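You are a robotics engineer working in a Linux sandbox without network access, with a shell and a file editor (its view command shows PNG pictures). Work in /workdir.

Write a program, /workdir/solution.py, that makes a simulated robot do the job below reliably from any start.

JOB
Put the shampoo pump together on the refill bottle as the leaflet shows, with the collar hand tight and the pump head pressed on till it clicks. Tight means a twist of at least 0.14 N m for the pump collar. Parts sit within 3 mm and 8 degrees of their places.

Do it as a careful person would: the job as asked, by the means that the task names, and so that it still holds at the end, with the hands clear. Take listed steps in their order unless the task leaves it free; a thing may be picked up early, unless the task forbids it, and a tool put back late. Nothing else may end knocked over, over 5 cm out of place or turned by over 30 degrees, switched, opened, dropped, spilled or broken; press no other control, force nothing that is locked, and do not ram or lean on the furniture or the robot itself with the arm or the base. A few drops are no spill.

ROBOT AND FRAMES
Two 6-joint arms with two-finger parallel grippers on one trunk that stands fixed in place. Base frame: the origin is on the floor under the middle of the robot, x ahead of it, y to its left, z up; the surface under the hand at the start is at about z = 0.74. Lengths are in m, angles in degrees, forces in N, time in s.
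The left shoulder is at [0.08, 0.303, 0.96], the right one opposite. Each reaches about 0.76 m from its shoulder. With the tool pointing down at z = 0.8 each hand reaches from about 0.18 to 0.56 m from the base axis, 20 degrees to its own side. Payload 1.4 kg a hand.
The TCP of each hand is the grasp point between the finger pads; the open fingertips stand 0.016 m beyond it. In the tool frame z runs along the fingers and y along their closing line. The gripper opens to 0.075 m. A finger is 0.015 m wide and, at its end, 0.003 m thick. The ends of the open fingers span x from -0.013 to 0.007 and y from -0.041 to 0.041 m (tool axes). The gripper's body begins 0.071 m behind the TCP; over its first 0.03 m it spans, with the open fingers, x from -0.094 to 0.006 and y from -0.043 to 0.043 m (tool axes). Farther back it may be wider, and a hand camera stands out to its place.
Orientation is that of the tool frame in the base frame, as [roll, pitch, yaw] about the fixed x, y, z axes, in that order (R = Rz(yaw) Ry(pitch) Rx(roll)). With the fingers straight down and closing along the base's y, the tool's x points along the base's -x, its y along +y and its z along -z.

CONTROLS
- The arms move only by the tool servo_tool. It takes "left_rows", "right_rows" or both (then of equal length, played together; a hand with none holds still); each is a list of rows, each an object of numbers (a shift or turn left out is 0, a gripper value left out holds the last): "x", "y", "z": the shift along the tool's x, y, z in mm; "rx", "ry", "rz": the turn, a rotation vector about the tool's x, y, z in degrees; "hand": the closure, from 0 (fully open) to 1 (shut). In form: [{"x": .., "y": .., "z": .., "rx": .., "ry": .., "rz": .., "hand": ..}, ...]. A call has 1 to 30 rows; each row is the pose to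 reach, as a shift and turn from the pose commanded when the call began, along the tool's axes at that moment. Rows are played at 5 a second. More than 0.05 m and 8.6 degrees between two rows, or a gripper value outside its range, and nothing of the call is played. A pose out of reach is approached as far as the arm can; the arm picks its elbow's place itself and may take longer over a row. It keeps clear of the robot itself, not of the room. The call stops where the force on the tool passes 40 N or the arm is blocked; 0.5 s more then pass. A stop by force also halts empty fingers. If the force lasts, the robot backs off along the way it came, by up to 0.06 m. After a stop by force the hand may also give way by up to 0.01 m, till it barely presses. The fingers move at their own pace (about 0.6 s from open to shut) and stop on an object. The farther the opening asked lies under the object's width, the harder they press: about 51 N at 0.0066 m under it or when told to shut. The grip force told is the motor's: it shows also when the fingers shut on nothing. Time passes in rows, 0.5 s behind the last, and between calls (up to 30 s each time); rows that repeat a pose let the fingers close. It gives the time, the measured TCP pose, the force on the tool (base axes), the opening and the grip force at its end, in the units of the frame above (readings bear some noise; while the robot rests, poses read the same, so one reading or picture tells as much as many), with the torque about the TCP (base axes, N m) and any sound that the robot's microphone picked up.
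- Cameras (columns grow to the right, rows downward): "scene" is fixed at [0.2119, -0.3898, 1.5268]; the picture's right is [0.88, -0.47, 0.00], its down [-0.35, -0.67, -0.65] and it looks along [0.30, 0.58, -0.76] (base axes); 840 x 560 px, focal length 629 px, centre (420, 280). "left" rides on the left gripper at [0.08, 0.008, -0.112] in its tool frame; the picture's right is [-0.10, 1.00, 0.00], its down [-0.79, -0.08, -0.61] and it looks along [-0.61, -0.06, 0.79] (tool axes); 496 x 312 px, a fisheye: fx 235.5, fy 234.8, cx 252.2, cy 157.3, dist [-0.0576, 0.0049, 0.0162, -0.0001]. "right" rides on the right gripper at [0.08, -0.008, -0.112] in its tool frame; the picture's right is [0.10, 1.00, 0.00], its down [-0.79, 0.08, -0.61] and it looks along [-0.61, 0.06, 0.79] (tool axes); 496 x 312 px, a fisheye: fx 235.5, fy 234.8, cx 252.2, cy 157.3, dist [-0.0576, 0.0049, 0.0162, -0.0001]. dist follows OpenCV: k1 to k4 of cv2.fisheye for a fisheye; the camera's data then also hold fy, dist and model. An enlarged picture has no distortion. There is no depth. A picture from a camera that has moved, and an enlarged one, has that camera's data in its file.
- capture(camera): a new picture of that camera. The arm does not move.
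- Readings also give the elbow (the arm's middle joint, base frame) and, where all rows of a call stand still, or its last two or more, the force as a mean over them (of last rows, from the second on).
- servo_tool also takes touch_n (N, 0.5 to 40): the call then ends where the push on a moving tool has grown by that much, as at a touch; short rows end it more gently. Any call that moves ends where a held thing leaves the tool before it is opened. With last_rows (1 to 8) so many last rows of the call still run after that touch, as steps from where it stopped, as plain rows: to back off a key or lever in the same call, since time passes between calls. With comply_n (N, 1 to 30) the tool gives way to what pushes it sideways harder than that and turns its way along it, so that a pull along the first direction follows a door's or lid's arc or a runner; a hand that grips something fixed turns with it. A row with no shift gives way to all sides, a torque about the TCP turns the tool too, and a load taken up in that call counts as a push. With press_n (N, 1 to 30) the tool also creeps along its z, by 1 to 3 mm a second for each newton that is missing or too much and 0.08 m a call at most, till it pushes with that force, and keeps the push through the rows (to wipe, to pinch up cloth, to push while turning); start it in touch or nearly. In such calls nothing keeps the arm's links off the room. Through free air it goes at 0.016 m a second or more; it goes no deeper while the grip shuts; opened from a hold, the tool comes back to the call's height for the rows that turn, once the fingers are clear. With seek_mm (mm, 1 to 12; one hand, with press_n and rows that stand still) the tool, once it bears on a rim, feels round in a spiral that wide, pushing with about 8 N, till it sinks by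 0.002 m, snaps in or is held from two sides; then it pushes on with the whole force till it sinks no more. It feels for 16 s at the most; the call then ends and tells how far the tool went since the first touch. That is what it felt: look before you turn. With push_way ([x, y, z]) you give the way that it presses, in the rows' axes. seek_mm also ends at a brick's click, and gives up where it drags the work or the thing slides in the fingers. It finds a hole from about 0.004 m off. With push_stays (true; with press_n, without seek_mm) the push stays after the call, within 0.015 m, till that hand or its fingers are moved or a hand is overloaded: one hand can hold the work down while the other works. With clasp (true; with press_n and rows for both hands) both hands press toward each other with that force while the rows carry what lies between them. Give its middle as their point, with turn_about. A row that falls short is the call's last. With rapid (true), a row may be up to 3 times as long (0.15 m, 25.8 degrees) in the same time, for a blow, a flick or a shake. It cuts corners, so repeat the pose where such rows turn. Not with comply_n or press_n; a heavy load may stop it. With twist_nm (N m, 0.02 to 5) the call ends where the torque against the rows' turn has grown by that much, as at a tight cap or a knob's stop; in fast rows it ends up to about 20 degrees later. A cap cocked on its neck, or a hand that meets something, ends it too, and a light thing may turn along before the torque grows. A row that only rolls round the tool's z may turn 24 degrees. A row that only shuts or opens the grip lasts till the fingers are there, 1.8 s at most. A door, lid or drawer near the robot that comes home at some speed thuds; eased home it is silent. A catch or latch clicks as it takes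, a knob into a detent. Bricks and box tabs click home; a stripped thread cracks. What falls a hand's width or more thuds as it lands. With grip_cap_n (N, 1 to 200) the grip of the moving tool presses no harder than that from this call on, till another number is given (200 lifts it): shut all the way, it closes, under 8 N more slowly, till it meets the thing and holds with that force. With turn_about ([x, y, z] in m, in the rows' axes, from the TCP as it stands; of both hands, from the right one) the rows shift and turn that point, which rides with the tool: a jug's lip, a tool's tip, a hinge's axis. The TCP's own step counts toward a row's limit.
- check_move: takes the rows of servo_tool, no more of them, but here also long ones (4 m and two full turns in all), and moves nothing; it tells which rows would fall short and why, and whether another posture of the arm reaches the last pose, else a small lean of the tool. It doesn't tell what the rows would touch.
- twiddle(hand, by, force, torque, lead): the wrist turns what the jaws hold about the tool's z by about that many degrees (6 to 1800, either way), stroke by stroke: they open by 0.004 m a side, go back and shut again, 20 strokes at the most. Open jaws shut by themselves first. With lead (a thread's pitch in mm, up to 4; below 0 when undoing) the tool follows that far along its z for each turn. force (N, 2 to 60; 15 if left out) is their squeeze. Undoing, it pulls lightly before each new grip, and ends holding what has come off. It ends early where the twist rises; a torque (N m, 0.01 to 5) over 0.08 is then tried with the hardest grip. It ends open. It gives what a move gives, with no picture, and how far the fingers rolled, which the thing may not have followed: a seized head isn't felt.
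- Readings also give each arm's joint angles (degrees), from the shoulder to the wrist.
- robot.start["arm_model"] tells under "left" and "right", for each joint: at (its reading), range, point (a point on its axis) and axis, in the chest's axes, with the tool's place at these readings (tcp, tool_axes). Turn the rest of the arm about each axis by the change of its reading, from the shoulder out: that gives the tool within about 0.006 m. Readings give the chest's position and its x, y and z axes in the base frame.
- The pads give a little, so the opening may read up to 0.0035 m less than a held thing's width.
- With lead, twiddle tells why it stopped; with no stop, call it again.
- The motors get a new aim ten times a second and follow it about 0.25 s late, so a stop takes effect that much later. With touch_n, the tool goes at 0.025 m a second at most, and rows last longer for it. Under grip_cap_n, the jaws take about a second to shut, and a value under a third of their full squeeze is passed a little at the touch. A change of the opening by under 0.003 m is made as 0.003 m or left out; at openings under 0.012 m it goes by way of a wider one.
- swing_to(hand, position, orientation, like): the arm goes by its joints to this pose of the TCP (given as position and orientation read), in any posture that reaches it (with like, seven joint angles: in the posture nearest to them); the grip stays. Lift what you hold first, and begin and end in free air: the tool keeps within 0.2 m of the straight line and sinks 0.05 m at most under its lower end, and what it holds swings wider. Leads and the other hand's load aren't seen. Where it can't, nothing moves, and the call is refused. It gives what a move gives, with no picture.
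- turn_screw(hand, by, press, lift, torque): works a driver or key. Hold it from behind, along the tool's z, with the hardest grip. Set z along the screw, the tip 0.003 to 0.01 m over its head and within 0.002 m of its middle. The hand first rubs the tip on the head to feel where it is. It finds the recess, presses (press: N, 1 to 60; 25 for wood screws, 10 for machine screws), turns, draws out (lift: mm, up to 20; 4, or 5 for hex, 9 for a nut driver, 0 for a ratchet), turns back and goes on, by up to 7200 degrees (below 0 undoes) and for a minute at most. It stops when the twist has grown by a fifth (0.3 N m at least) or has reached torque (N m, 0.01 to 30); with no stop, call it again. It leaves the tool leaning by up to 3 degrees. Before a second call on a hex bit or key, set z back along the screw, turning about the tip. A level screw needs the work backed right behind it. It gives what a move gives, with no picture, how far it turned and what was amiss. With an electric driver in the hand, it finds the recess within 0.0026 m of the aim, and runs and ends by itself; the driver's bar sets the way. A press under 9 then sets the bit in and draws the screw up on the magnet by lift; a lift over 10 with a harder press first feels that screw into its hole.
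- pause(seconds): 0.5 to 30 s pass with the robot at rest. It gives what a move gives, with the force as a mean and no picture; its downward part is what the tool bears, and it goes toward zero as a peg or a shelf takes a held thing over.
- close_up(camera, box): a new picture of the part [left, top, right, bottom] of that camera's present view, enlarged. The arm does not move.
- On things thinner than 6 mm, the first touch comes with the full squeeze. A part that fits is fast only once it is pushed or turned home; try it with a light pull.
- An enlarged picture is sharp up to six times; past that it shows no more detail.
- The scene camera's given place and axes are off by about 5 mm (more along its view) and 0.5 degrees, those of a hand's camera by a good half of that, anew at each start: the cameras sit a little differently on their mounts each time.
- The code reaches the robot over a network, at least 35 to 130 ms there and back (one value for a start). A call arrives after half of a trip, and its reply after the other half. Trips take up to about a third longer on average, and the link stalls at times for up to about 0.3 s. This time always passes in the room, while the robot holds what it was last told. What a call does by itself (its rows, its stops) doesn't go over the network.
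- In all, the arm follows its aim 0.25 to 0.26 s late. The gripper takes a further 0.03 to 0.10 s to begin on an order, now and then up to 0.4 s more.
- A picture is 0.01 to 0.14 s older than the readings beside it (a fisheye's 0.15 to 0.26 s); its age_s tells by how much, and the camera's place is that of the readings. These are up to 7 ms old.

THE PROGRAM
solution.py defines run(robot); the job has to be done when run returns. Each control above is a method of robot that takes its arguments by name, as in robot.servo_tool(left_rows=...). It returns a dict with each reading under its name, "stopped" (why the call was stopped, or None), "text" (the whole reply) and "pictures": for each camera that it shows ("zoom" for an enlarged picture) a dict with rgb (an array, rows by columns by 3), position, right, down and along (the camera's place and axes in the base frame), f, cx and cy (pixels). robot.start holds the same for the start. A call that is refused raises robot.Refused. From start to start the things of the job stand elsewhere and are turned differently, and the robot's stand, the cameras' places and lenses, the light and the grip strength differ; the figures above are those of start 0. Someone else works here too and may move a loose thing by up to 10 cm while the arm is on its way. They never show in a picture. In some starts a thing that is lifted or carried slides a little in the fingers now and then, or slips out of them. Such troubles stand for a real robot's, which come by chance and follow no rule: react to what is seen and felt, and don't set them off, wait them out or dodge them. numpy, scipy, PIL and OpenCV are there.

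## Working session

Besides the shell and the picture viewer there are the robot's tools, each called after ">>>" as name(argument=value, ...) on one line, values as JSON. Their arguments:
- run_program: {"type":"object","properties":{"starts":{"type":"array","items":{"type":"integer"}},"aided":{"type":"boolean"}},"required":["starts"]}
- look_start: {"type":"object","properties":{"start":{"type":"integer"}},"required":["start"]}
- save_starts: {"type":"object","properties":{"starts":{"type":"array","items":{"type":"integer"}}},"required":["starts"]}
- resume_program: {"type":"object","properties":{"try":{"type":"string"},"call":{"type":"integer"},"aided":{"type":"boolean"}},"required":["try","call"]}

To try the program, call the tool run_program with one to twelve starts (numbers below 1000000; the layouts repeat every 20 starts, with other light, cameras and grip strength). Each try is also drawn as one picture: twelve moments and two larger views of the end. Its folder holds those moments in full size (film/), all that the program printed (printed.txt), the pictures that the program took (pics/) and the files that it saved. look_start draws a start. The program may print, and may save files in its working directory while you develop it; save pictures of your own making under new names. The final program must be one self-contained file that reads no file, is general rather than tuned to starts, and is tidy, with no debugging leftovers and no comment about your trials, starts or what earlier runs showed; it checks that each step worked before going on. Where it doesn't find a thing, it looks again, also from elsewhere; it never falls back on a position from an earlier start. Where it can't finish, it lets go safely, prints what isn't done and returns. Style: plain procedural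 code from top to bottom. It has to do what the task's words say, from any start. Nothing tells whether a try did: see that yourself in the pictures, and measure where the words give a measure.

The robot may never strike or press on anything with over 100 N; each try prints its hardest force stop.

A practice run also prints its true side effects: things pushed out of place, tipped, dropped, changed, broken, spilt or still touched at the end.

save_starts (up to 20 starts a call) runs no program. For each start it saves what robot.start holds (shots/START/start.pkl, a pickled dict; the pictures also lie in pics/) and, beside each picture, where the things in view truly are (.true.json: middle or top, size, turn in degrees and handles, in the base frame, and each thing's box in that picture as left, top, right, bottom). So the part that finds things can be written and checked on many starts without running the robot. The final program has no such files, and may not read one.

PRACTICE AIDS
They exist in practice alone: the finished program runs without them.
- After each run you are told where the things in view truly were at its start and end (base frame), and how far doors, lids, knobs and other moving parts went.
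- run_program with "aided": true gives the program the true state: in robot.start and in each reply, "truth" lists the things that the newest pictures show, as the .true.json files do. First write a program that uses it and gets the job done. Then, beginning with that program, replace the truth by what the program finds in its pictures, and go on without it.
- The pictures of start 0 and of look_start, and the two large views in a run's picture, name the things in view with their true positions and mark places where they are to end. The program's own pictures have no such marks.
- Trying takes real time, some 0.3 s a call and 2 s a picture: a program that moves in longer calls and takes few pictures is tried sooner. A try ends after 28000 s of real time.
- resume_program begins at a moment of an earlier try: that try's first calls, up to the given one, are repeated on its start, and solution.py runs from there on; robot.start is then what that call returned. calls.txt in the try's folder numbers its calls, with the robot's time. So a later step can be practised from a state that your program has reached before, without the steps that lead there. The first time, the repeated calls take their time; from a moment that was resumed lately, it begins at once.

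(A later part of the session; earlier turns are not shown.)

```bash
cd /workdir && grep -v "inspect" runs/013_start0/log.txt | cut -c1-250 | sed -n 76,112p; grep SAID runs/013_start0/log.txt | cut -c1-200 | head; grep inspect runs/013_start0/log.txt | cut -c1-200 | head -22; tail -32 runs/013_start16/log.txt | cut -c1-250
```

```text
265 368s   turned 4 F [0.00, 0.90, -0.40] M [-0.01, -0.02, 0.00] Mo [-0.02, 0.02, 0.02] lag6 -0.05 az 0.7 z 144.1 w 0.00 collar -45.00 2 108.00 bottle [0.38, -0.00] -107.00 2
273 377s gripped 2 F [1.40, -1.50, 0.00] M [-0.04, 0.02, -0.04] Mo [0.01, 0.04, 0.03] lag6 0.49 az 70.1 z 144.2 w 45.20 collar -45.00 1 108.00 bottle [0.38, -0.00] -107.00 1
275 379s   turned 0 F [-4.80, 1.40, 2.60] M [-0.03, -0.18, 0.52] Mo [-0.03, 0.10, -0.45] lag6 -3.44 az 59.1 z 142.5 w 44.10 collar -46.00 1 108.00 bottle [0.38, -0.01] -108.00 1
277 380s   turned 1 F [-4.30, 5.80, 2.30] M [-0.18, -0.04, 0.25] Mo [0.07, 0.11, -0.20] lag6 -2.52 az 44.3 z 142.1 w 44.10 collar -46.00 2 108.00 bottle [0.38, -0.01] -108.00 2
279 382s   turned 2 F [-2.50, 4.00, 2.40] M [-0.09, -0.02, 0.53] Mo [0.06, 0.01, -0.47] lag6 -3.55 az 31.8 z 142.6 w 42.90 collar -46.00 2 108.00 bottle [0.38, -0.01] -108.00 2
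280 384s    SAID servo_tool stopped in row 4 (left hand): the held thing left the tool; the commanded pose is now the measured one
282 385s   turned 3 F [-0.30, -0.20, 0.70] M [0.00, 0.02, 0.01] Mo [-0.03, 0.01, 0.01] lag6 0.07 az 14.9 z 141.1 w 0.00 collar -46.00 2 108.00 bottle [0.38, -0.01] -108.00 2
290 394s gripped 2 F [0.80, -0.70, -0.40] M [-0.04, 0.00, -0.03] Mo [0.01, 0.05, -0.01] lag6 0.37 az 70.1 z 144.9 w 45.20 collar -46.00 2 108.00 bottle [0.38, -0.01] -108.00 2
292 396s   turned 0 F [-0.90, -0.40, 2.90] M [0.16, 0.00, 0.47] Mo [-0.11, -0.01, -0.40] lag6 -3.36 az 59.2 z 144.1 w 44.10 collar -46.00 2 108.00 bottle [0.38, -0.01] -108.00 2
294 398s   turned 1 F [-1.90, 2.10, 1.60] M [0.05, 0.04, 0.62] Mo [-0.03, -0.04, -0.56] lag6 -4.32 az 46.2 z 144.2 w 44.80 collar -46.00 2 108.00 bottle [0.38, -0.01] -108.00 2
296 399s   turned 2 F [2.70, 0.60, 2.80] M [0.08, 0.12, 0.53] Mo [-0.08, -0.12, -0.49] lag6 -3.62 az 31.9 z 144.3 w 43.30 collar -47.00 2 108.00 bottle [0.38, -0.01] -108.00 2
297 402s    SAID servo_tool stopped in row 4 (left hand): the held thing left the tool; the commanded pose is now the measured one
299 403s   turned 3 F [0.40, -0.10, 0.20] M [0.04, -0.01, 0.01] Mo [0.03, 0.01, -0.02] lag6 0.00 az 15.1 z 142.0 w 0.00 collar -46.00 3 108.00 bottle [0.37, -0.01] -108.00 3
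307 411s gripped 2 F [1.30, -1.60, -1.20] M [-0.04, -0.03, 0.00] Mo [0.02, 0.09, 0.02] lag6 0.07 az 70.5 z 145.1 w 45.20 collar -46.00 3 108.00 bottle [0.37, -0.01] -108.00 3
309 413s   turned 0 F [-3.40, 1.50, 1.30] M [0.02, -0.08, 0.42] Mo [-0.01, 0.07, -0.33] lag6 -2.86 az 58.7 z 143.4 w 44.10 collar -46.00 3 108.00 bottle [0.37, -0.01] -108.00 3
311 415s   turned 1 F [-1.80, 3.30, 1.70] M [-0.10, -0.13, 0.22] Mo [0.11, 0.09, -0.15] lag6 -2.02 az 43.9 z 143.3 w 42.20 collar -47.00 3 108.00 bottle [0.38, -0.01] -109.00 3
313 418s   turned 2 F [0.50, 3.90, 3.60] M [0.05, 0.08, -0.05] Mo [-0.01, -0.19, -0.02] lag6 -0.24 az 28.6 z 143.2 w 34.20 collar -47.00 3 108.00 bottle [0.37, -0.01] -109.00 3
314 419s    SAID servo_tool stopped in row 4 (left hand): the held thing left the tool; the commanded pose is now the measured one
316 420s   turned 3 F [-5.00, 3.90, -1.70] M [-0.01, -0.03, 0.01] Mo [-0.04, -0.02, -0.02] lag6 -0.08 az 15.6 z 142.1 w 0.00 collar -47.00 4 108.00 bottle [0.37, -0.01] -109.00 4
324 428s gripped 2 F [1.10, -0.80, 0.40] M [-0.04, 0.00, -0.04] Mo [0.01, 0.03, -0.03] lag6 0.19 az 70.2 z 144.6 w 45.20 collar -47.00 4 108.00 bottle [0.37, -0.01] -109.00 4
326 430s   turned 0 F [-3.60, 2.40, 1.40] M [0.02, -0.09, 0.43] Mo [-0.05, 0.06, -0.36] lag6 -2.97 az 58.7 z 142.9 w 44.10 collar -47.00 3 108.00 bottle [0.37, -0.01] -109.00 3
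328 431s   turned 1 F [-2.60, 3.30, 1.50] M [0.12, 0.17, 0.79] Mo [-0.17, -0.10, -0.69] lag6 -5.00 az 46.8 z 142.8 w 44.80 collar -47.00 3 108.00 bottle [0.37, -0.01] -109.00 3
330 433s   turned 2 F [-0.70, 3.10, 2.70] M [0.18, 0.06, 0.65] Mo [-0.16, -0.13, -0.57] lag6 -4.38 az 32.6 z 143.4 w 43.30 collar -47.00 4 108.00 bottle [0.37, -0.01] -109.00 4
332 435s   turned 3 F [4.50, -0.80, 3.90] M [0.12, 0.09, 0.28] Mo [-0.08, -0.15, -0.25] lag6 -1.84 az 16.5 z 144.1 w 37.20 collar -47.00 4 108.00 bottle [0.37, -0.01] -109.00 4
333 437s    SAID servo_tool stopped in row 2 (left hand): the held thing left the tool; the commanded pose is now the measured one
335 438s   turned 4 F [-1.50, 2.40, -1.00] M [-0.04, 0.00, -0.02] Mo [0.00, 0.06, 0.01] lag6 0.04 az 6.8 z 142.3 w 0.00 collar -47.00 5 108.00 bottle [0.37, -0.01] -109.00 5
343 447s gripped 2 F [2.20, -1.60, 0.30] M [0.02, 0.08, -0.05] Mo [0.01, 0.06, 0.02] lag6 0.47 az 70.1 z 144.4 w 45.60 collar -47.00 4 108.00 bottle [0.37, -0.01] -109.00 4
345 449s   turned 0 F [-3.30, 1.00, 1.30] M [0.03, -0.13, 0.42] Mo [-0.08, 0.09, -0.34] lag6 -2.80 az 58.6 z 142.5 w 44.10 collar -47.00 3 108.00 bottle [0.37, -0.01] -109.00 3
347 451s   turned 1 F [-2.50, 2.90, 2.30] M [0.02, 0.00, 0.70] Mo [-0.04, 0.08, -0.59] lag6 -4.83 az 46.6 z 142.7 w 44.80 collar -47.00 3 108.00 bottle [0.37, -0.01] -109.00 3
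349 452s   turned 2 F [-1.30, 4.10, 2.20] M [0.06, 0.01, 0.54] Mo [-0.07, 0.02, -0.48] lag6 -3.42 az 31.6 z 142.8 w 42.60 collar -48.00 4 108.00 bottle [0.37, -0.01] -109.00 4
350 455s    SAID servo_tool stopped in row 4 (left hand): the held thing left the tool; the commanded pose is now the measured one
352 455s   turned 3 F [0.20, -0.20, 0.10] M [-0.03, 0.00, 0.01] Mo [-0.02, 0.07, 0.01] lag6 0.00 az 15.2 z 143.7 w 0.00 collar -47.00 4 108.00 bottle [0.37, -0.01] -109.00 4
360 464s gripped 2 F [2.40, -1.10, 0.50] M [0.02, -0.06, -0.10] Mo [0.03, 0.10, 0.13] lag6 0.57 az 69.9 z 145.3 w 45.20 collar -47.00 4 108.00 bottle [0.37, -0.01] -109.00 4
362 466s   turned 0 F [-4.00, 2.10, 1.50] M [0.07, -0.16, 0.46] Mo [0.00, 0.17, -0.40] lag6 -2.84 az 58.7 z 144.0 w 44.10 collar -48.00 4 108.00 bottle [0.37, -0.01] -109.00 4
364 468s   turned 1 F [-2.30, 3.40, 2.70] M [-0.09, -0.12, 0.20] Mo [0.06, 0.08, -0.17] lag6 -1.69 az 43.5 z 144.0 w 41.40 collar -48.00 4 108.00 bottle [0.37, -0.01] -110.00 4
366 470s   turned 2 F [1.60, 2.30, 6.10] M [-0.01, 0.10, -0.01] Mo [-0.04, -0.19, -0.01] lag6 -0.24 az 28.5 z 144.2 w 34.60 collar -48.00 4 108.00 bottle [0.37, -0.01] -110.00 4
367 472s    SAID servo_tool stopped in row 3 (left hand): the held thing left the tool; the commanded pose is now the measured one
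263 367s    SAID servo_tool stopped in row 4 (left hand): the held thing left the tool; the commanded pose is now the measured one
280 384s    SAID servo_tool stopped in row 4 (left hand): the held thing left the tool; the commanded pose is now the measured one
297 402s    SAID servo_tool stopped in row 4 (left hand): the held thing left the tool; the commanded pose is now the measured one
314 419s    SAID servo_tool stopped in row 4 (left hand): the held thing left the tool; the commanded pose is now the measured one
333 437s    SAID servo_tool stopped in row 2 (left hand): the held thing left the tool; the commanded pose is now the measured one
350 455s    SAID servo_tool stopped in row 4 (left hand): the held thing left the tool; the commanded pose is now the measured one
367 472s    SAID servo_tool stopped in row 3 (left hand): the held thing left the tool; the commanded pose is now the measured one
386 492s    SAID servo_tool stopped in row 3 (left hand): the held thing left the tool; the commanded pose is now the measured one
403 510s    SAID servo_tool stopped in row 4 (left hand): the held thing left the tool; the commanded pose is now the measured one
420 527s    SAID servo_tool stopped in row 4 (left hand): the held thing left the tool; the commanded pose is now the measured one
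39 76s inspect collar {collar: 0.74, bottle: 0.58} <[ -0.6  -1.5 120.4] z[0.01 0.   1.  ] y0> base [ 0.12  1.51 -1.74 -0.01 -0.02  0.  ]
54 118s inspect collar {collar: 0.66, bottle: 0.56} <[  0.2  -0.2 118.2] z[-0.01 -0.01  1.  ] y-0> base [ 0.82 -1.    0.93  0.04 -0.01  0.  ]
57 120s inspect collar {collar: 0.76, bottle: 0.52} <[  0.   -0.1 117.6] z[ 0.01 -0.01  1.  ] y0> base [ 1.84  0.56  1.22  0.02 -0.02  0.  ]
67 134s inspect collar {collar: 0.71, bottle: 0.55} <[ -0.1  -0.1 117.3] z[ 0.01 -0.01  1.  ] y0> base [-1.12 -1.68  0.39  0.02 -0.02 -0.  ]
77 147s inspect collar {collar: 0.71, bottle: 0.61} <[ -0.2  -0.3 116.6] z[ 0.   -0.01  1.  ] y0> base [-0.11 -0.25  0.51  0.01 -0.02 -0.  ]
87 160s inspect collar {collar: 0.71, bottle: 0.53} <[ -0.5  -0.3 116.3] z[ 0.   -0.01  1.  ] y0> base [ 0.39 -0.34  0.12  0.02 -0.02  0.  ]
97 172s inspect collar {collar: 0.73, bottle: 0.62} <[ -0.6  -0.4 115.8] z[ 0.   -0.01  1.  ] y0> base [-0.1  -0.43 -0.34  0.02 -0.02  0.  ]
107 185s inspect collar {collar: 0.73, bottle: 0.45} <[ -0.2  -0.3 114.8] z[ 0.   -0.01  1.  ] y0> base [ 0.39 -0.28  0.44  0.    0.01 -0.  ]
117 198s inspect collar {collar: 0.75, bottle: 0.53} <[ -0.1  -0.  114.2] z[ 0.01 -0.01  1.  ] y0> base [ 0.25  0.55 -0.02  0.02 -0.02 -0.  ]
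127 211s inspect collar {collar: 0.73, bottle: 0.57} <[ -0.5  -0.4 113.9] z[ 0.01 -0.01  1.  ] y0> base [ 0.13 -0.05 -0.23  0.02 -0.02  0.  ]
137 224s inspect collar {collar: 0.72, bottle: 0.56} <[ -0.4  -0.2 113.3] z[ 0.01 -0.01  1.  ] y0> base [ 0.05 -0.32 -0.19  0.02 -0.01 -0.  ]
147 237s inspect collar {collar: 0.70, bottle: 0.54} <[ -0.6  -0.3 112.8] z[ 0.   -0.01  1.  ] y0> base [-0.27  0.06  0.01  0.01 -0.01 -0.  ]
157 250s inspect collar {collar: 0.75, bottle: 0.48} <[ -0.5  -0.4 112.1] z[-0.   -0.01  1.  ] y0> base [-0.05 -0.53  0.07  0.02 -0.01  0.  ]
167 263s inspect collar {collar: 0.74, bottle: 0.55} <[ -0.5  -0.  111.7] z[ 0.   -0.01  1.  ] y0> base [ 0.2   0.74 -0.06  0.02 -0.03  0.  ]
177 275s inspect collar {collar: 0.72, bottle: 0.58} <[ -0.4  -0.2 111. ] z[ 0.   -0.01  1.  ] y0> base [-0.21 -0.17  0.06  0.02 -0.01  0.  ]
187 288s inspect collar {collar: 0.72, bottle: 0.51} <[ -0.4  -0.3 110.4] z[ 0.   -0.01  1.  ] y0> base [ 0.27 -0.29  0.17  0.01  0.   -0.  ]
197 301s inspect collar {collar: 0.75, bottle: 0.51} <[ -0.3  -0.1 109.7] z[-0.   -0.01  1.  ] y0> base [-0.28 -0.26  0.17  0.   -0.02  0.  ]
215 318s inspect collar {collar: 0.76, bottle: 0.50} <[ -0.3  -0.1 109.2] z[ 0.   -0.01  1.  ] y0> base [ 0.02  0.5  -0.13 -0.   -0.01 -0.  ]
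233 335s inspect collar {collar: 0.73, bottle: 0.55} <[ -0.4  -0.3 108.9] z[ 0.   -0.01  1.  ] y0> base [ 0.18 -0.44  0.12 -0.    0.   -0.  ]
251 353s inspect collar {collar: 0.72, bottle: 0.49} <[ -0.5  -0.2 109. ] z[-0.   -0.01  1.  ] y0> base [-0.23  0.3  -0.11  0.01 -0.02  0.  ]
270 373s inspect collar {collar: 0.76, bottle: 0.39} <[ -0.1   0.9 108.9] z[-0.    0.01  1.  ] y0> base [-2.46  0.79  0.25 -0.01 -0.01  0.  ]
287 390s inspect collar {collar: 0.73, bottle: 0.43} <[ -0.7   0.9 109.6] z[-0.02  0.01  1.  ] y0> base [-3.64 -0.82  0.1   0.01 -0.03  0.  ]
93 162s   turned 0 F [-3.10, 1.10, 6.40] M [0.16, 0.02, 0.02] Mo [-0.02, -0.05, -0.06] lag6 -0.76 az 0.2 z 146.9 w 44.90 collar 131.00 0 115.00 bottle [0.40, 0.01] -82.00 0
98 167s inspect collar {collar: 0.65, bottle: 0.62} <[ -0.1   0.9 116.3] z[ 0. -0.  1.] y0> base [ 0.03  0.21  0.39 -0.03 -0.03  0.  ]
101 171s gripped 0 F [1.20, -2.10, 0.10] M [-0.04, 0.01, 0.00] Mo [0.04, -0.02, -0.02] lag6 -0.08 az 59.7 z 150.4 w 44.50 collar 131.00 0 115.00 bottle [0.40, 0.01] -82.00 0
103 174s   turned 0 F [-1.90, 2.70, 5.60] M [0.06, 0.03, 0.07] Mo [0.01, 0.03, 0.00] lag6 -1.07 az 0.5 z 147.7 w 44.50 collar 73.00 0 115.00 bottle [0.40, 0.01] -82.00 0
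108 180s inspect collar {collar: 0.63, bottle: 0.61} <[ -0.2   0.9 115.9] z[-0.   -0.01  1.  ] y0> base [-0.23  0.13 -0.08 -0.03 -0.03  0.  ]
111 184s gripped 0 F [3.10, -2.60, 0.30] M [0.02, 0.05, -0.05] Mo [-0.06, -0.06, 0.01] lag6 0.36 az 60.1 z 149.5 w 44.40 collar 73.00 0 115.00 bottle [0.40, 0.01] -82.00 0
112 184s REFUSED servo_tool row 1 steps farther than a row can; nothing moved
112 184s Traceback (most recent call last):
  File "solution.py", line 2166, in g
    try: f(Spy(robot))
         ~^^^^^^^^^^^^
  File "solution.py", line 2224, in run
    cached(robot);thread(robot,modes[START])
                  ~~~~~~^^^^^^^^^^^^^^^^^^^^
  File "solution.py", line 2214, in thread
    r=follow(robot,{hand:swivel(hand,start+(end-start)*i/n,start+(end-start)*(i+1)/n,mode)});tell(robot,hand,'  turned',i)
  File "solution.py", line 620, in follow
    return command(robot, commands, **options)
  File "solution.py", line 602, in command
    reply = note(robot.servo_tool(**rows, **options))
                 ~~~~~~~~~~~~~~~~^^^^^^^^^^^^^^^^^^^
  File "solution.py", line 2112, in call
    try: r=getattr(s.robot,name)(**k)
           ~~~~~~~~~~~~~~~~~~~~~^^^^^
           ~~~~~~~~~~~~^^
Refused: row 1 steps farther than a row can; nothing moved

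112 184s real 976.25 cpu 19.17
```

```bash
cd /workdir && cat runs/013_start10/log.txt | cut -c1-300 | head -12; tail -3 runs/013_start10/calls.txt | cut -c1-600; echo; cut -c1-260 runs/013_start6/log.txt | head -150
```

```text
6 12s refit bottle 0.65 [-1.36 -3.11 -0.01  0.   -0.   -0.  ]
8 13s refit bottle 0.63 [ 0.31 -0.36 -0.22 -0.    0.    0.  ]
9 15s at grasp [-0.42  1.31 -1.67  0.24  0.06  0.04]
10 17s gripped 37.30 29.80
10 17s carry 10 -20
11 21s    SAID servo_tool stopped in row 15 (left hand): the held thing left the tool; the commanded pose is now the measured one
12 22s Traceback (most recent call last):
  File "solution.py", line 2166, in g
    try: f(Spy(robot))
         ~^^^^^^^^^^^^
  File "solution.py", line 2224, in run
    cached(robot);thread(robot,modes[START])
10 17.2 s servo_tool
11 21.4 s servo_tool
12 22.1 s swing_to

7 5s mount left {-1: 0.51, 1: 0.44} [ 2.7  -3.06  2.14 -0.   -0.   -0.  ]
10 5s mount right {-1: 0.55, 1: 0.33} [ 1.59 -1.45  1.08 -0.   -0.   -0.  ]
82 53s calibration 456 [  0  35   9  64 117 225 208 134  38 179 167 110 218  12 113  66 206  96 104  19] 0.18 [ 0.85  0.2  -0.89 -0.71 -1.58 -2.25  0.18 -0.17 -0.42 -0.07 -0.23  0.09 -3.73  2.28  0.34 -0.03  0.05 -0.  ] [-1.54  0.17  0.06  2.84 -1.42  4.8  -0.
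82 53s   board <[ 502.5 -160.   740. ] z[0. 0. 1.] y-90> -90.50 1.69
82 53s   board <[547.5 225.  740. ] z[0. 0. 1.] y-84> -84.50 1.58
82 53s   next 0.69
82 53s   candidate bottle <[492.2  35.4 737. ] z[0. 0. 1.] y80> 0.25 <[493.4  35.7 735.7] z[ 0.01 -0.    1.  ] y80> 0.73
82 53s found bottle <[493.4  35.7 735.7] z[ 0.01 -0.    1.  ] y80> 0.73
82 53s   candidate collar <[ 418.  -124.4  737. ] z[0. 0. 1.] y44> 0.48 <[ 422.1 -126.2  742.7] z[-0.24 -0.    0.97] y45> 0.81
82 53s   candidate collar <[ 434.9 -124.6  759.5] z[-1.    0.04  0.02] y87> 0.51 <[ 435.  -122.4  758.8] z[-0.99 -0.13 -0.04] y99> 0.39
82 53s   candidate collar <[ 398.6 -121.9  759.9] z[ 0.98 -0.17  0.05] y-106> 0.50 <[ 399.5 -124.   761.3] z[ 1.   -0.01 -0.04] y-85> 0.37
82 53s   candidate collar <[ 416.6 -124.4  772.5] z[-0. -0. -1.] y133> 0.49 <[ 414.2 -128.2  774.7] z[ 0.23  0.12 -0.97] y133> 0.52
82 53s found collar <[ 422.1 -126.2  742.7] z[-0.24 -0.    0.97] y45> 0.81
82 53s   candidate piston <[ 553.5 -253.1  737.2] z[-0.02  0.    1.  ] y-39> 0.52 <[ 553.8 -253.3  735.7] z[ 0.01 -0.    1.  ] y-39> 0.88
82 53s found piston <[ 553.8 -253.3  735.7] z[ 0.01 -0.    1.  ] y-39> 0.88
82 53s   candidate seal <[551.2 174.5 745.7] z[ 0.06 -0.06  1.  ] y88> 0.56 <[550.9 173.2 744.9] z[ 0.01 -0.01  1.  ] y88> 0.74
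82 53s   candidate seal <[553.4 172.4 758.1] z[-0.11  0.12 -0.99] y57> 0.56 <[551.7 173.2 758.7] z[ 0.02  0.02 -1.  ] y57> 0.44
82 53s found seal <[550.9 173.2 744.9] z[ 0.01 -0.01  1.  ] y88> 0.74
82 53s   candidate barrel <[616.  288.6 750.9] z[-0.84 -0.53  0.11] y-45> 0.52 <[618.3 286.1 748.7] z[-0.85 -0.51  0.12] y-45> 0.78
82 53s   candidate barrel <[447.  187.2 744. ] z[0.86 0.47 0.18] y122> 0.40 <[446.2 182.4 772. ] z[ 0.85  0.51 -0.12] y119> 0.33
82 53s found barrel <[618.3 286.1 748.7] z[-0.85 -0.51  0.12] y-45> 0.78
82 53s   candidate head <[557.7 -84.8 744.9] z[0.01 0.05 1.  ] y-18> 0.56 <[558.4 -83.9 742.1] z[-0.01 -0.01  1.  ] y-14> 0.73
82 53s   candidate head <[553.1 -88.4 744.6] z[0.32 0.22 0.92] y70> 0.47 <[558.2 -85.1 742. ] z[0.02 0.01 1.  ] y72> 0.43
82 53s   candidate head <[561.2 -71.6 755.9] z[-0.17 -0.97  0.17] y-9> 0.56 <[560.4 -71.2 750.3] z[-0.27 -0.79  0.55] y-15> 0.48
82 53s   candidate head <[549.9 -95.4 755.5] z[0.41 0.9  0.14] y-26> 0.52 <[552.3 -93.  751.2] z[0.46 0.87 0.15] y-30> 0.47
82 53s   candidate head <[554.5 -80.  768.8] z[ 0.27 -0.31 -0.91] y-18> 0.55 <[553.1 -85.7 769.3] z[ 0.33  0.12 -0.94] y-18> 0.42
82 53s   candidate head <[563.1 -85.5 769.2] z[-0.4   0.06 -0.92] y44> 0.48 <[563.2 -87.6 766.6] z[-0.36  0.28 -0.89] y37> 0.30
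82 53s found head <[558.4 -83.9 742.1] z[-0.01 -0.01  1.  ] y-14> 0.73
82 53s   candidate spring <[569.7 303.8 746.1] z[-0.39 -0.13  0.91] y-134> 0.40 <[564.6 303.3 736.7] z[-0.02 -0.04  1.  ] y-135> 0.58
82 53s   candidate spring <[581.5 304.4 757.3] z[-0.98 -0.05  0.17] y118> 0.32 <[579.6 304.6 764.4] z[-0.88 -0.12 -0.45] y47> 0.48
82 53s found spring <[564.6 303.3 736.7] z[-0.02 -0.04  1.  ] y-135> 0.58
82 53s   candidate ball <[458.  381.5 740. ] z[0. 0. 1.] y0> 0.30 <[459.9 381.9 738.9] z[ 0. -0.  1.] y0> 0.61
82 53s   candidate ball <[569.  570.5 740. ] z[0. 0. 1.] y0> 0.08 <[569.5 570.8 741.2] z[0. 0. 1.] y-0> 0.16
82 53s   candidate ball <[456.5 377.  748. ] z[0. 0. 1.] y0> 0.07 <[456.6 377.5 746.2] z[0. 0. 1.] y-0> 0.49
82 53s   candidate ball <[686. 548. 748.] z[0. 0. 1.] y0> 0.06 <[685.9 548.2 748. ] z[ 0. -0.  1.] y-0> 0.07
82 53s found ball <[459.9 381.9 738.9] z[ 0. -0.  1.] y0> 0.61
82 53s level [ 3.13 -0.18 -0.35] {bottle: -1.41, collar: 0.05, piston: 0.12, seal: -0.18, barrel: 0.04, head: -2.12, spring: -0.98, ball: 0.91}
82 53s survey errors {valve board: [ 3.71  0.24 -0.  ], plunger board: [ 0.92  1.61 -0.  ], bottle: [ 0.14 -0.62 -1.26], collar: [ 0.11 -0.04  0.01], piston: [-1.33  0.38  0.17], seal: [-1.25 -0.26  0.46], barrel: [-1.13 -0.69  0.75], head: [ 0.35  1.1  -1.69]
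82 53s CHECKPOINT survey
87 98s refit bottle 0.52 [-1.66 -4.13  0.07  0.   -0.   -0.  ]
89 100s refit bottle 0.62 [ 0.06  0.29 -0.39 -0.    0.    0.  ]
90 102s at grasp [-1.25 -0.3  -1.69  0.51  0.37 -0.15]
91 104s gripped 37.40 31.30
91 104s carry 10 0
96 115s refit bottle 0.71 [ 1.57  1.63 -0.11 -0.    0.    0.  ]
96 115s CHECKPOINT reach
97 121s grasp seal 15.03 [left, <[ 0.9 -0.5 20.5] z[-0.  0. -1.] y-30>, 37, 53.00]
100 129s refit seal 0.96 [ 1.26 -3.77  0.13 -0.66  0.13  0.  ]
102 131s refit seal 0.91 [ 0.01 -0.43 -0.19 -0.08 -0.1   0.  ]
103 133s at grasp [-1.22 -0.86 -1.15  0.08  0.18 -0.03]
104 136s gripped 35.90 11.10
107 146s watch True 1 [  3.59  40.81 107.1   38.56  16.69  41.99]
109 146s measure seal {seal: 0.76, bottle: 0.64} held [ 1.62  2.1   0.22  0.24  0.04 -0.02] base [ 0.4   0.79  2.   -0.01 -0.    0.  ]
109 146s   miss [-0.05 -2.76  0.26] 0.81
113 149s measure seal {seal: 0.73, bottle: 0.63} held [-0.01  0.01  0.05  0.02 -0.03 -0.  ] base [ 0.66  0.75 -0.24 -0.    0.01  0.  ]
113 149s   miss [0.42 1.   0.99] 0.13
116 152s measure seal {seal: 0.80, bottle: 0.63} held [ 0.07  0.07  0.15 -0.05 -0.06 -0.  ] base [ 0.8   0.37 -0.4  -0.02  0.01 -0.  ]
116 152s   lowered to 116.00 <[  0.   -0.2 118.7] z[0.   0.01 1.  ] y-0> off 0.15 [1.30, -2.00, 4.60]
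116 152s    TRUTH seal [389.  10. 864.] tilt 1 yaw 100.00 z [118. 129.] age 0 
116 152s    TRUTH bottle [389.  10. 801.] tilt 0 yaw -105.00 z [  0. 122.] age 0 err [ 1.47 -1.45  1.25] tilt 0.00 
121 157s inspect seal {seal: 0.91, bottle: 0.55} <[  1.6  -0.1 116.3] z[ 0.   -0.01  1.  ] y-0> base [-0.75 -1.05  1.17  0.03  0.05 -0.  ]
121 157s    TRUTH seal [389.  11. 862.] tilt 0 yaw 104.00 z [116. 127.] age 0 err [ 0.79 -3.55  1.92] tilt 0.00 
121 157s    TRUTH bottle [389.  10. 801.] tilt 0 yaw -105.00 z [  0. 122.] age 0 err [ 0.79 -2.55  2.42] tilt 0.00 
121 157s CHECKPOINT seal
123 166s grasp barrel 10.05 [left, <[  4.1   2.4 101.3] z[-0.66 -0.38 -0.64] y-150>, 24.50, 40.50]
126 173s refit barrel 0.89 [ 0.17 -2.5  -1.17  0.35  0.15  0.09]
128 175s refit barrel 0.81 [-0.53 -0.11 -0.02 -0.08  0.13 -0.1 ]
129 177s at grasp [-1.06 -0.12 -0.59 -0.08  0.05  0.22]
130 179s gripped 23.70 23.70
134 198s watch True 9 [ 3.96 50.34 89.04 77.24 21.11 87.64]
136 198s measure barrel {barrel: 0.84, seal: 0.83} held [-0.43  1.31 -0.68  0.5   0.48 -0.67] base [-1.79 -0.73  0.28 -0.05  0.03  0.  ]
136 198s   miss [-1.18 -1.45  1.95] 0.83
139 203s measure barrel {barrel: 0.83, seal: 0.86} held [-0.34  0.53  0.03  0.23  0.15 -0.32] base [ 0.15  0.03 -0.1  -0.03  0.07  0.  ]
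139 203s   miss [1.4  0.54 0.17] 0.27
142 207s measure barrel {barrel: 0.87, seal: 0.87} held [-0.01 -0.3   0.01 -0.14 -0.01  0.12] base [ 1.01  0.21 -0.11 -0.02  0.01  0.  ]
142 207s   lowered to 39.50 <[-1.1  0.2 40.2] z[0. 0. 1.] y89> off 0.90 [-1.20, -1.30, 0.90]
142 207s    TRUTH barrel [389.   9. 846.] tilt 1 yaw 109.00 z [ 40. 172.] age 0 
142 207s    TRUTH bottle [389.  10. 801.] tilt 0 yaw -105.00 z [  0. 122.] age 0 err [ 0.19 -3.03  2.49] tilt 0.00 
147 212s inspect barrel {barrel: 0.90, bottle: 0.57} <[ 0.1 -0.6  7.6] z[ 0.01 -0.01  1.  ] y0> base [ 0.35 -0.04  0.25 -0.    0.02  0.  ]
147 212s    TRUTH barrel [391.  10. 814.] tilt 0 yaw 113.00 z [  8. 139.] age 0 err [-1.44 -3.08  2.24] tilt 0.00 
147 212s    TRUTH bottle [389.  10. 801.] tilt 0 yaw -105.00 z [  0. 122.] age 0 err [ 0.56 -3.07  2.74] tilt 0.00 
147 212s CHECKPOINT barrel
154 231s   candidate ball <[461.3 380.4 740. ] z[0. 0. 1.] y0> 0.41 <[460.5 380.2 738.6] z[-0.  0.  1.] y0> 0.57
154 231s found ball <[460.5 380.2 738.6] z[-0.  0.  1.] y0> 0.57
154 231s    TRUTH ball [460. 387. 746.] tilt 0 yaw -179.00 z [ 0. 13.] age 0 err [ 0.43 -1.93 -0.85] tilt 0.00 
155 234s grasp ball 6.14 [left, <[-1.  -0.3 18. ] z[ 0.  0. -1.] y-165>, 13, 24.00]
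158 241s refit ball 0.72 [-0.59  2.61 -0.02  0.   -0.   -0.  ]
160 243s refit ball 0.68 [-0.06 -0.63 -0.04 -0.   -0.    0.  ]
161 245s at grasp [-0.88  1.25 -0.07  0.    0.16 -0.1 ]
162 247s gripped 11.80 7.70
166 264s watch True 4 [ 4.   48.61 89.51 78.97 21.4  87.95]
168 264s measure ball {ball: 0.75, barrel: 0.85} held [-0.12  0.02 -0.08 -0.   -0.   -0.  ] base [ 1.03  0.   -0.46 -0.09  0.08  0.  ]
168 264s   miss [ 3.38  2.36 -1.66] 0.46
171 266s measure ball {ball: 0.81, barrel: 0.84} held [-0.03 -0.01 -0.   -0.   -0.   -0.  ] base [ 1.39  1.71 -0.69 -0.04  0.04  0.  ]
171 266s   miss [ 1.62  2.16 -1.12] 0.20
174 267s measure ball {ball: 0.81, barrel: 0.84} held [-0.03 -0.01 -0.01 -0.   -0.   -0.  ] base [ 0.08 -0.06  0.38 -0.02  0.02  0.  ]
174 267s   miss [ 2.5  -0.64  2.09] 0.30
177 269s measure ball {ball: 0.85, barrel: 0.85} held [-0.01  0.01 -0.01 -0.   -0.   -0.  ] base [ 0.12 -0.07  0.1  -0.02  0.03 -0.  ]
177 269s   miss [ 2.23 -1.18  1.47] 0.69
180 271s measure ball {ball: 0.48, barrel: 0.88} held [-0.53 -0.36  0.52  0.   -0.   -0.  ] base [-0.55  0.17 -0.93 -0.02  0.05  0.  ]
180 271s   lowered to 139.00 <[ -1.3  -0.3 138.4] z[ 0. -0.  1.] y120> off 1.38 [-4.10, 2.80, -0.10]
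180 271s    TRUTH ball [392.  10. 885.] tilt 6 yaw 21.00 z [138. 152.] age 0 
180 271s    TRUTH bottle [389.  10. 801.] tilt 0 yaw -105.00 z [  0. 122.] age 0 err [ 3.08 -0.83  1.14] tilt 0.00 
183 275s    TRUTH ball [389.  12. 828.] tilt 17 yaw 30.00 z [79. 96.] age 0 err [ 3.08 -2.85  0.14] tilt 0.00 
183 275s    TRUTH bottle [389.  10. 801.] tilt 0 yaw -105.00 z [  0. 122.] age 0 err [ 3.08 -0.83  1.14] tilt 0.00 
183 275s CHECKPOINT ball
191 296s   candidate spring <[567.  302.5 749.2] z[-0.08  0.1   0.99] y133> 0.46 <[566.6 303.3 746.2] z[0.   0.01 1.  ] y133> 0.77
191 296s found spring <[566.6 303.3 746.2] z[0.   0.01 1.  ] y133> 0.77
191 296s    TRUTH spring [567. 311. 763.] tilt 0 yaw -113.00 z [ 8. 38.] age 0 err [ 1.05 -0.73 -1.9 ] tilt 0.39 
192 301s grasp spring 13.03 [left, <[ 0.7 -0.4 33. ] z[-0.15  0.09 -0.98] y150>, 17.80, 33.80]
195 308s refit spring 0.74 [ 0.48 -0.12 -0.07  0.12  0.05 -0.  ]
197 310s refit spring 0.69 [-3.41 -1.03 -0.28  0.15 -0.25 -0.  ]
198 312s at grasp [-2.23  0.53 -2.17 -0.03  0.55  0.09]
199 314s gripped 17.00 5.80
202 326s watch True 15 [ 25.14 -18.03 152.71 -17.87  59.28 -16.5 ]
204 326s measure spring {spring: 0.42, barrel: 0.64} held [-0.37 -1.82 -0.83 -0.45 -0.09 -0.08] base [-5.02 -0.04  1.55 -0.06 -0.02  0.  ]
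204 326s   miss [-2.26  3.12 -0.45] 0.80
211 339s measure spring {spring: 0.44, barrel: 0.81} held [ 0.04  0.2  -0.11  0.34 -0.06  0.04] base [ 0.09  0.06  0.07 -0.01  0.01  0.  ]
211 339s   miss [ 1.61 -0.22  1.37] 0.58
215 345s measure spring {spring: 0.46, barrel: 0.81} held [ 0.01  0.1   0.24  0.38 -0.16  0.  ] base [ 0.79  0.71  0.02 -0.02  0.02  0.  ]
215 345s   miss [0.83 1.21 1.11] 0.43
220 352s measure spring {spring: 0.43, barrel: 0.83} held [-0.1  -0.16  0.21 -0.2   0.1   0.  ] base [ 0.63  0.54 -0.   -0.01  0.02 -0.  ]
220 352s   miss [0.73 0.93 0.46] 0.19
223 357s measure spring {spring: 0.57, barrel: 0.77} held [ 0.88  0.55  2.47  2.87 -4.1  -0.21] base [-0.11  0.23 -0.4  -0.03  0.02  0.  ]
223 357s   lowered to 123.50 <[  1.1  -1.7 127.2] z[-0.06  0.07  1.  ] y15> off 2.07 [0.00, -1.20, 0.00]
223 357s    TRUTH spring [390.  11. 882.] tilt 0 yaw -152.00 z [127. 157.] age 0 
223 357s    TRUTH bottle [389.  10. 801.] tilt 0 yaw -105.00 z [  0. 122.] age 0 err [-0.46  0.87  2.37] tilt 0.00 
228 364s inspect spring {spring: 0.36, barrel: 0.93} <[  3.  -11.5 122.4] z[0.01 0.34 0.94] y15> base [-0.12  0.12  0.64 -0.04  0.07  0.  ]
228 364s    TRUTH spring [390.  12. 850.] tilt 0 yaw -152.00 z [ 95. 125.] age 0 err [-1.46 -1.12  2.27] tilt 0.00 
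228 364s    TRUTH bottle [389.  10. 801.] tilt 0 yaw -105.00 z [  0. 122.] age 0 err [-0.46  0.87  2.37] tilt 0.00 
228 364s CHECKPOINT spring
230 375s grasp piston 15.94 [right, <[ 0.5 -0.9 52.5] z[-0.09  0.15 -0.98] y120>, 11.80, 27.80]
233 381s refit piston 0.78 [ 4.91 -3.06  0.13 -0.95 -0.37  0.01]
235 383s refit piston 0.82 [-2.37  2.   -0.2  -0.66  0.28 -0.01]
236 385s at grasp [-1.59  0.27 -2.31 -0.2   0.57 -0.09]
237 387s gripped 11.10 22.60
240 398s watch True 22 [ 11.31  30.87 102.59  28.01  22.53 -13.72]
242 398s measure piston {piston: 0.85, barrel: 0.83} held [-0.65  1.66 -0.09  1.38  0.67 -0.05] base [ 1.49  1.58  0.49 -0.08  0.06 -0.  ]
242 398s   miss [ 4.2  -0.43 -2.42] 1.71
247 403s measure piston {piston: 0.85, barrel: 0.82} held [ 0.01  0.17  0.21  0.14 -0.01  0.03] base [ 0.34 -0.38 -0.45 -0.01  0.02 -0.  ]
247 403s   miss [ 0.25 -0.   -1.33] 0.20
250 407s measure piston {piston: 0.75, barrel: 0.81} held [ 0.16  0.05 -0.08  0.04 -0.27  0.1 ] base [ 0.77  0.17 -0.48  0.02  0.07  0.  ]
250 407s   lowered to 125.00 <[  0.7  -0.  124.7] z[-0.    0.01  1.  ] y-90> off 0.71 [0.50, 0.30, 1.60]
250 407s    TRUTH piston [390.  12. 890.] tilt 1 yaw -170.00 z [125. 175.] age 0 
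250 407s    TRUTH bottle [389.  10. 801.] tilt 0 yaw -105.00 z [  0. 122.] age 0 err [2.45 2.46 1.93] tilt 0.00 
255 411s inspect piston {piston: 0.85, barrel: 0.81} <[  0.2  -0.2 124.8] z[ 0.01 -0.    1.  ] y0> base [ 0.77 -1.12  0.68  0.01  0.07  0.  ]
255 411s    TRUTH piston [390.  12. 890.] tilt 0 yaw -170.00 z [125. 175.] age 0 err [1.73 0.77 1.69] tilt 0.43 
255 411s    TRUTH bottle [389.  10. 801.] tilt 0 yaw -105.00 z [  0. 122.] age 0 err [3.31 1.35 2.6 ] tilt 0.00 
255 411s CHECKPOINT piston
257 419s grasp collar 15.65 [right, <[ 0.1 -0.2 29.1] z[-0.09  0.15 -0.98] y120>, 45.80, 61.80]
```

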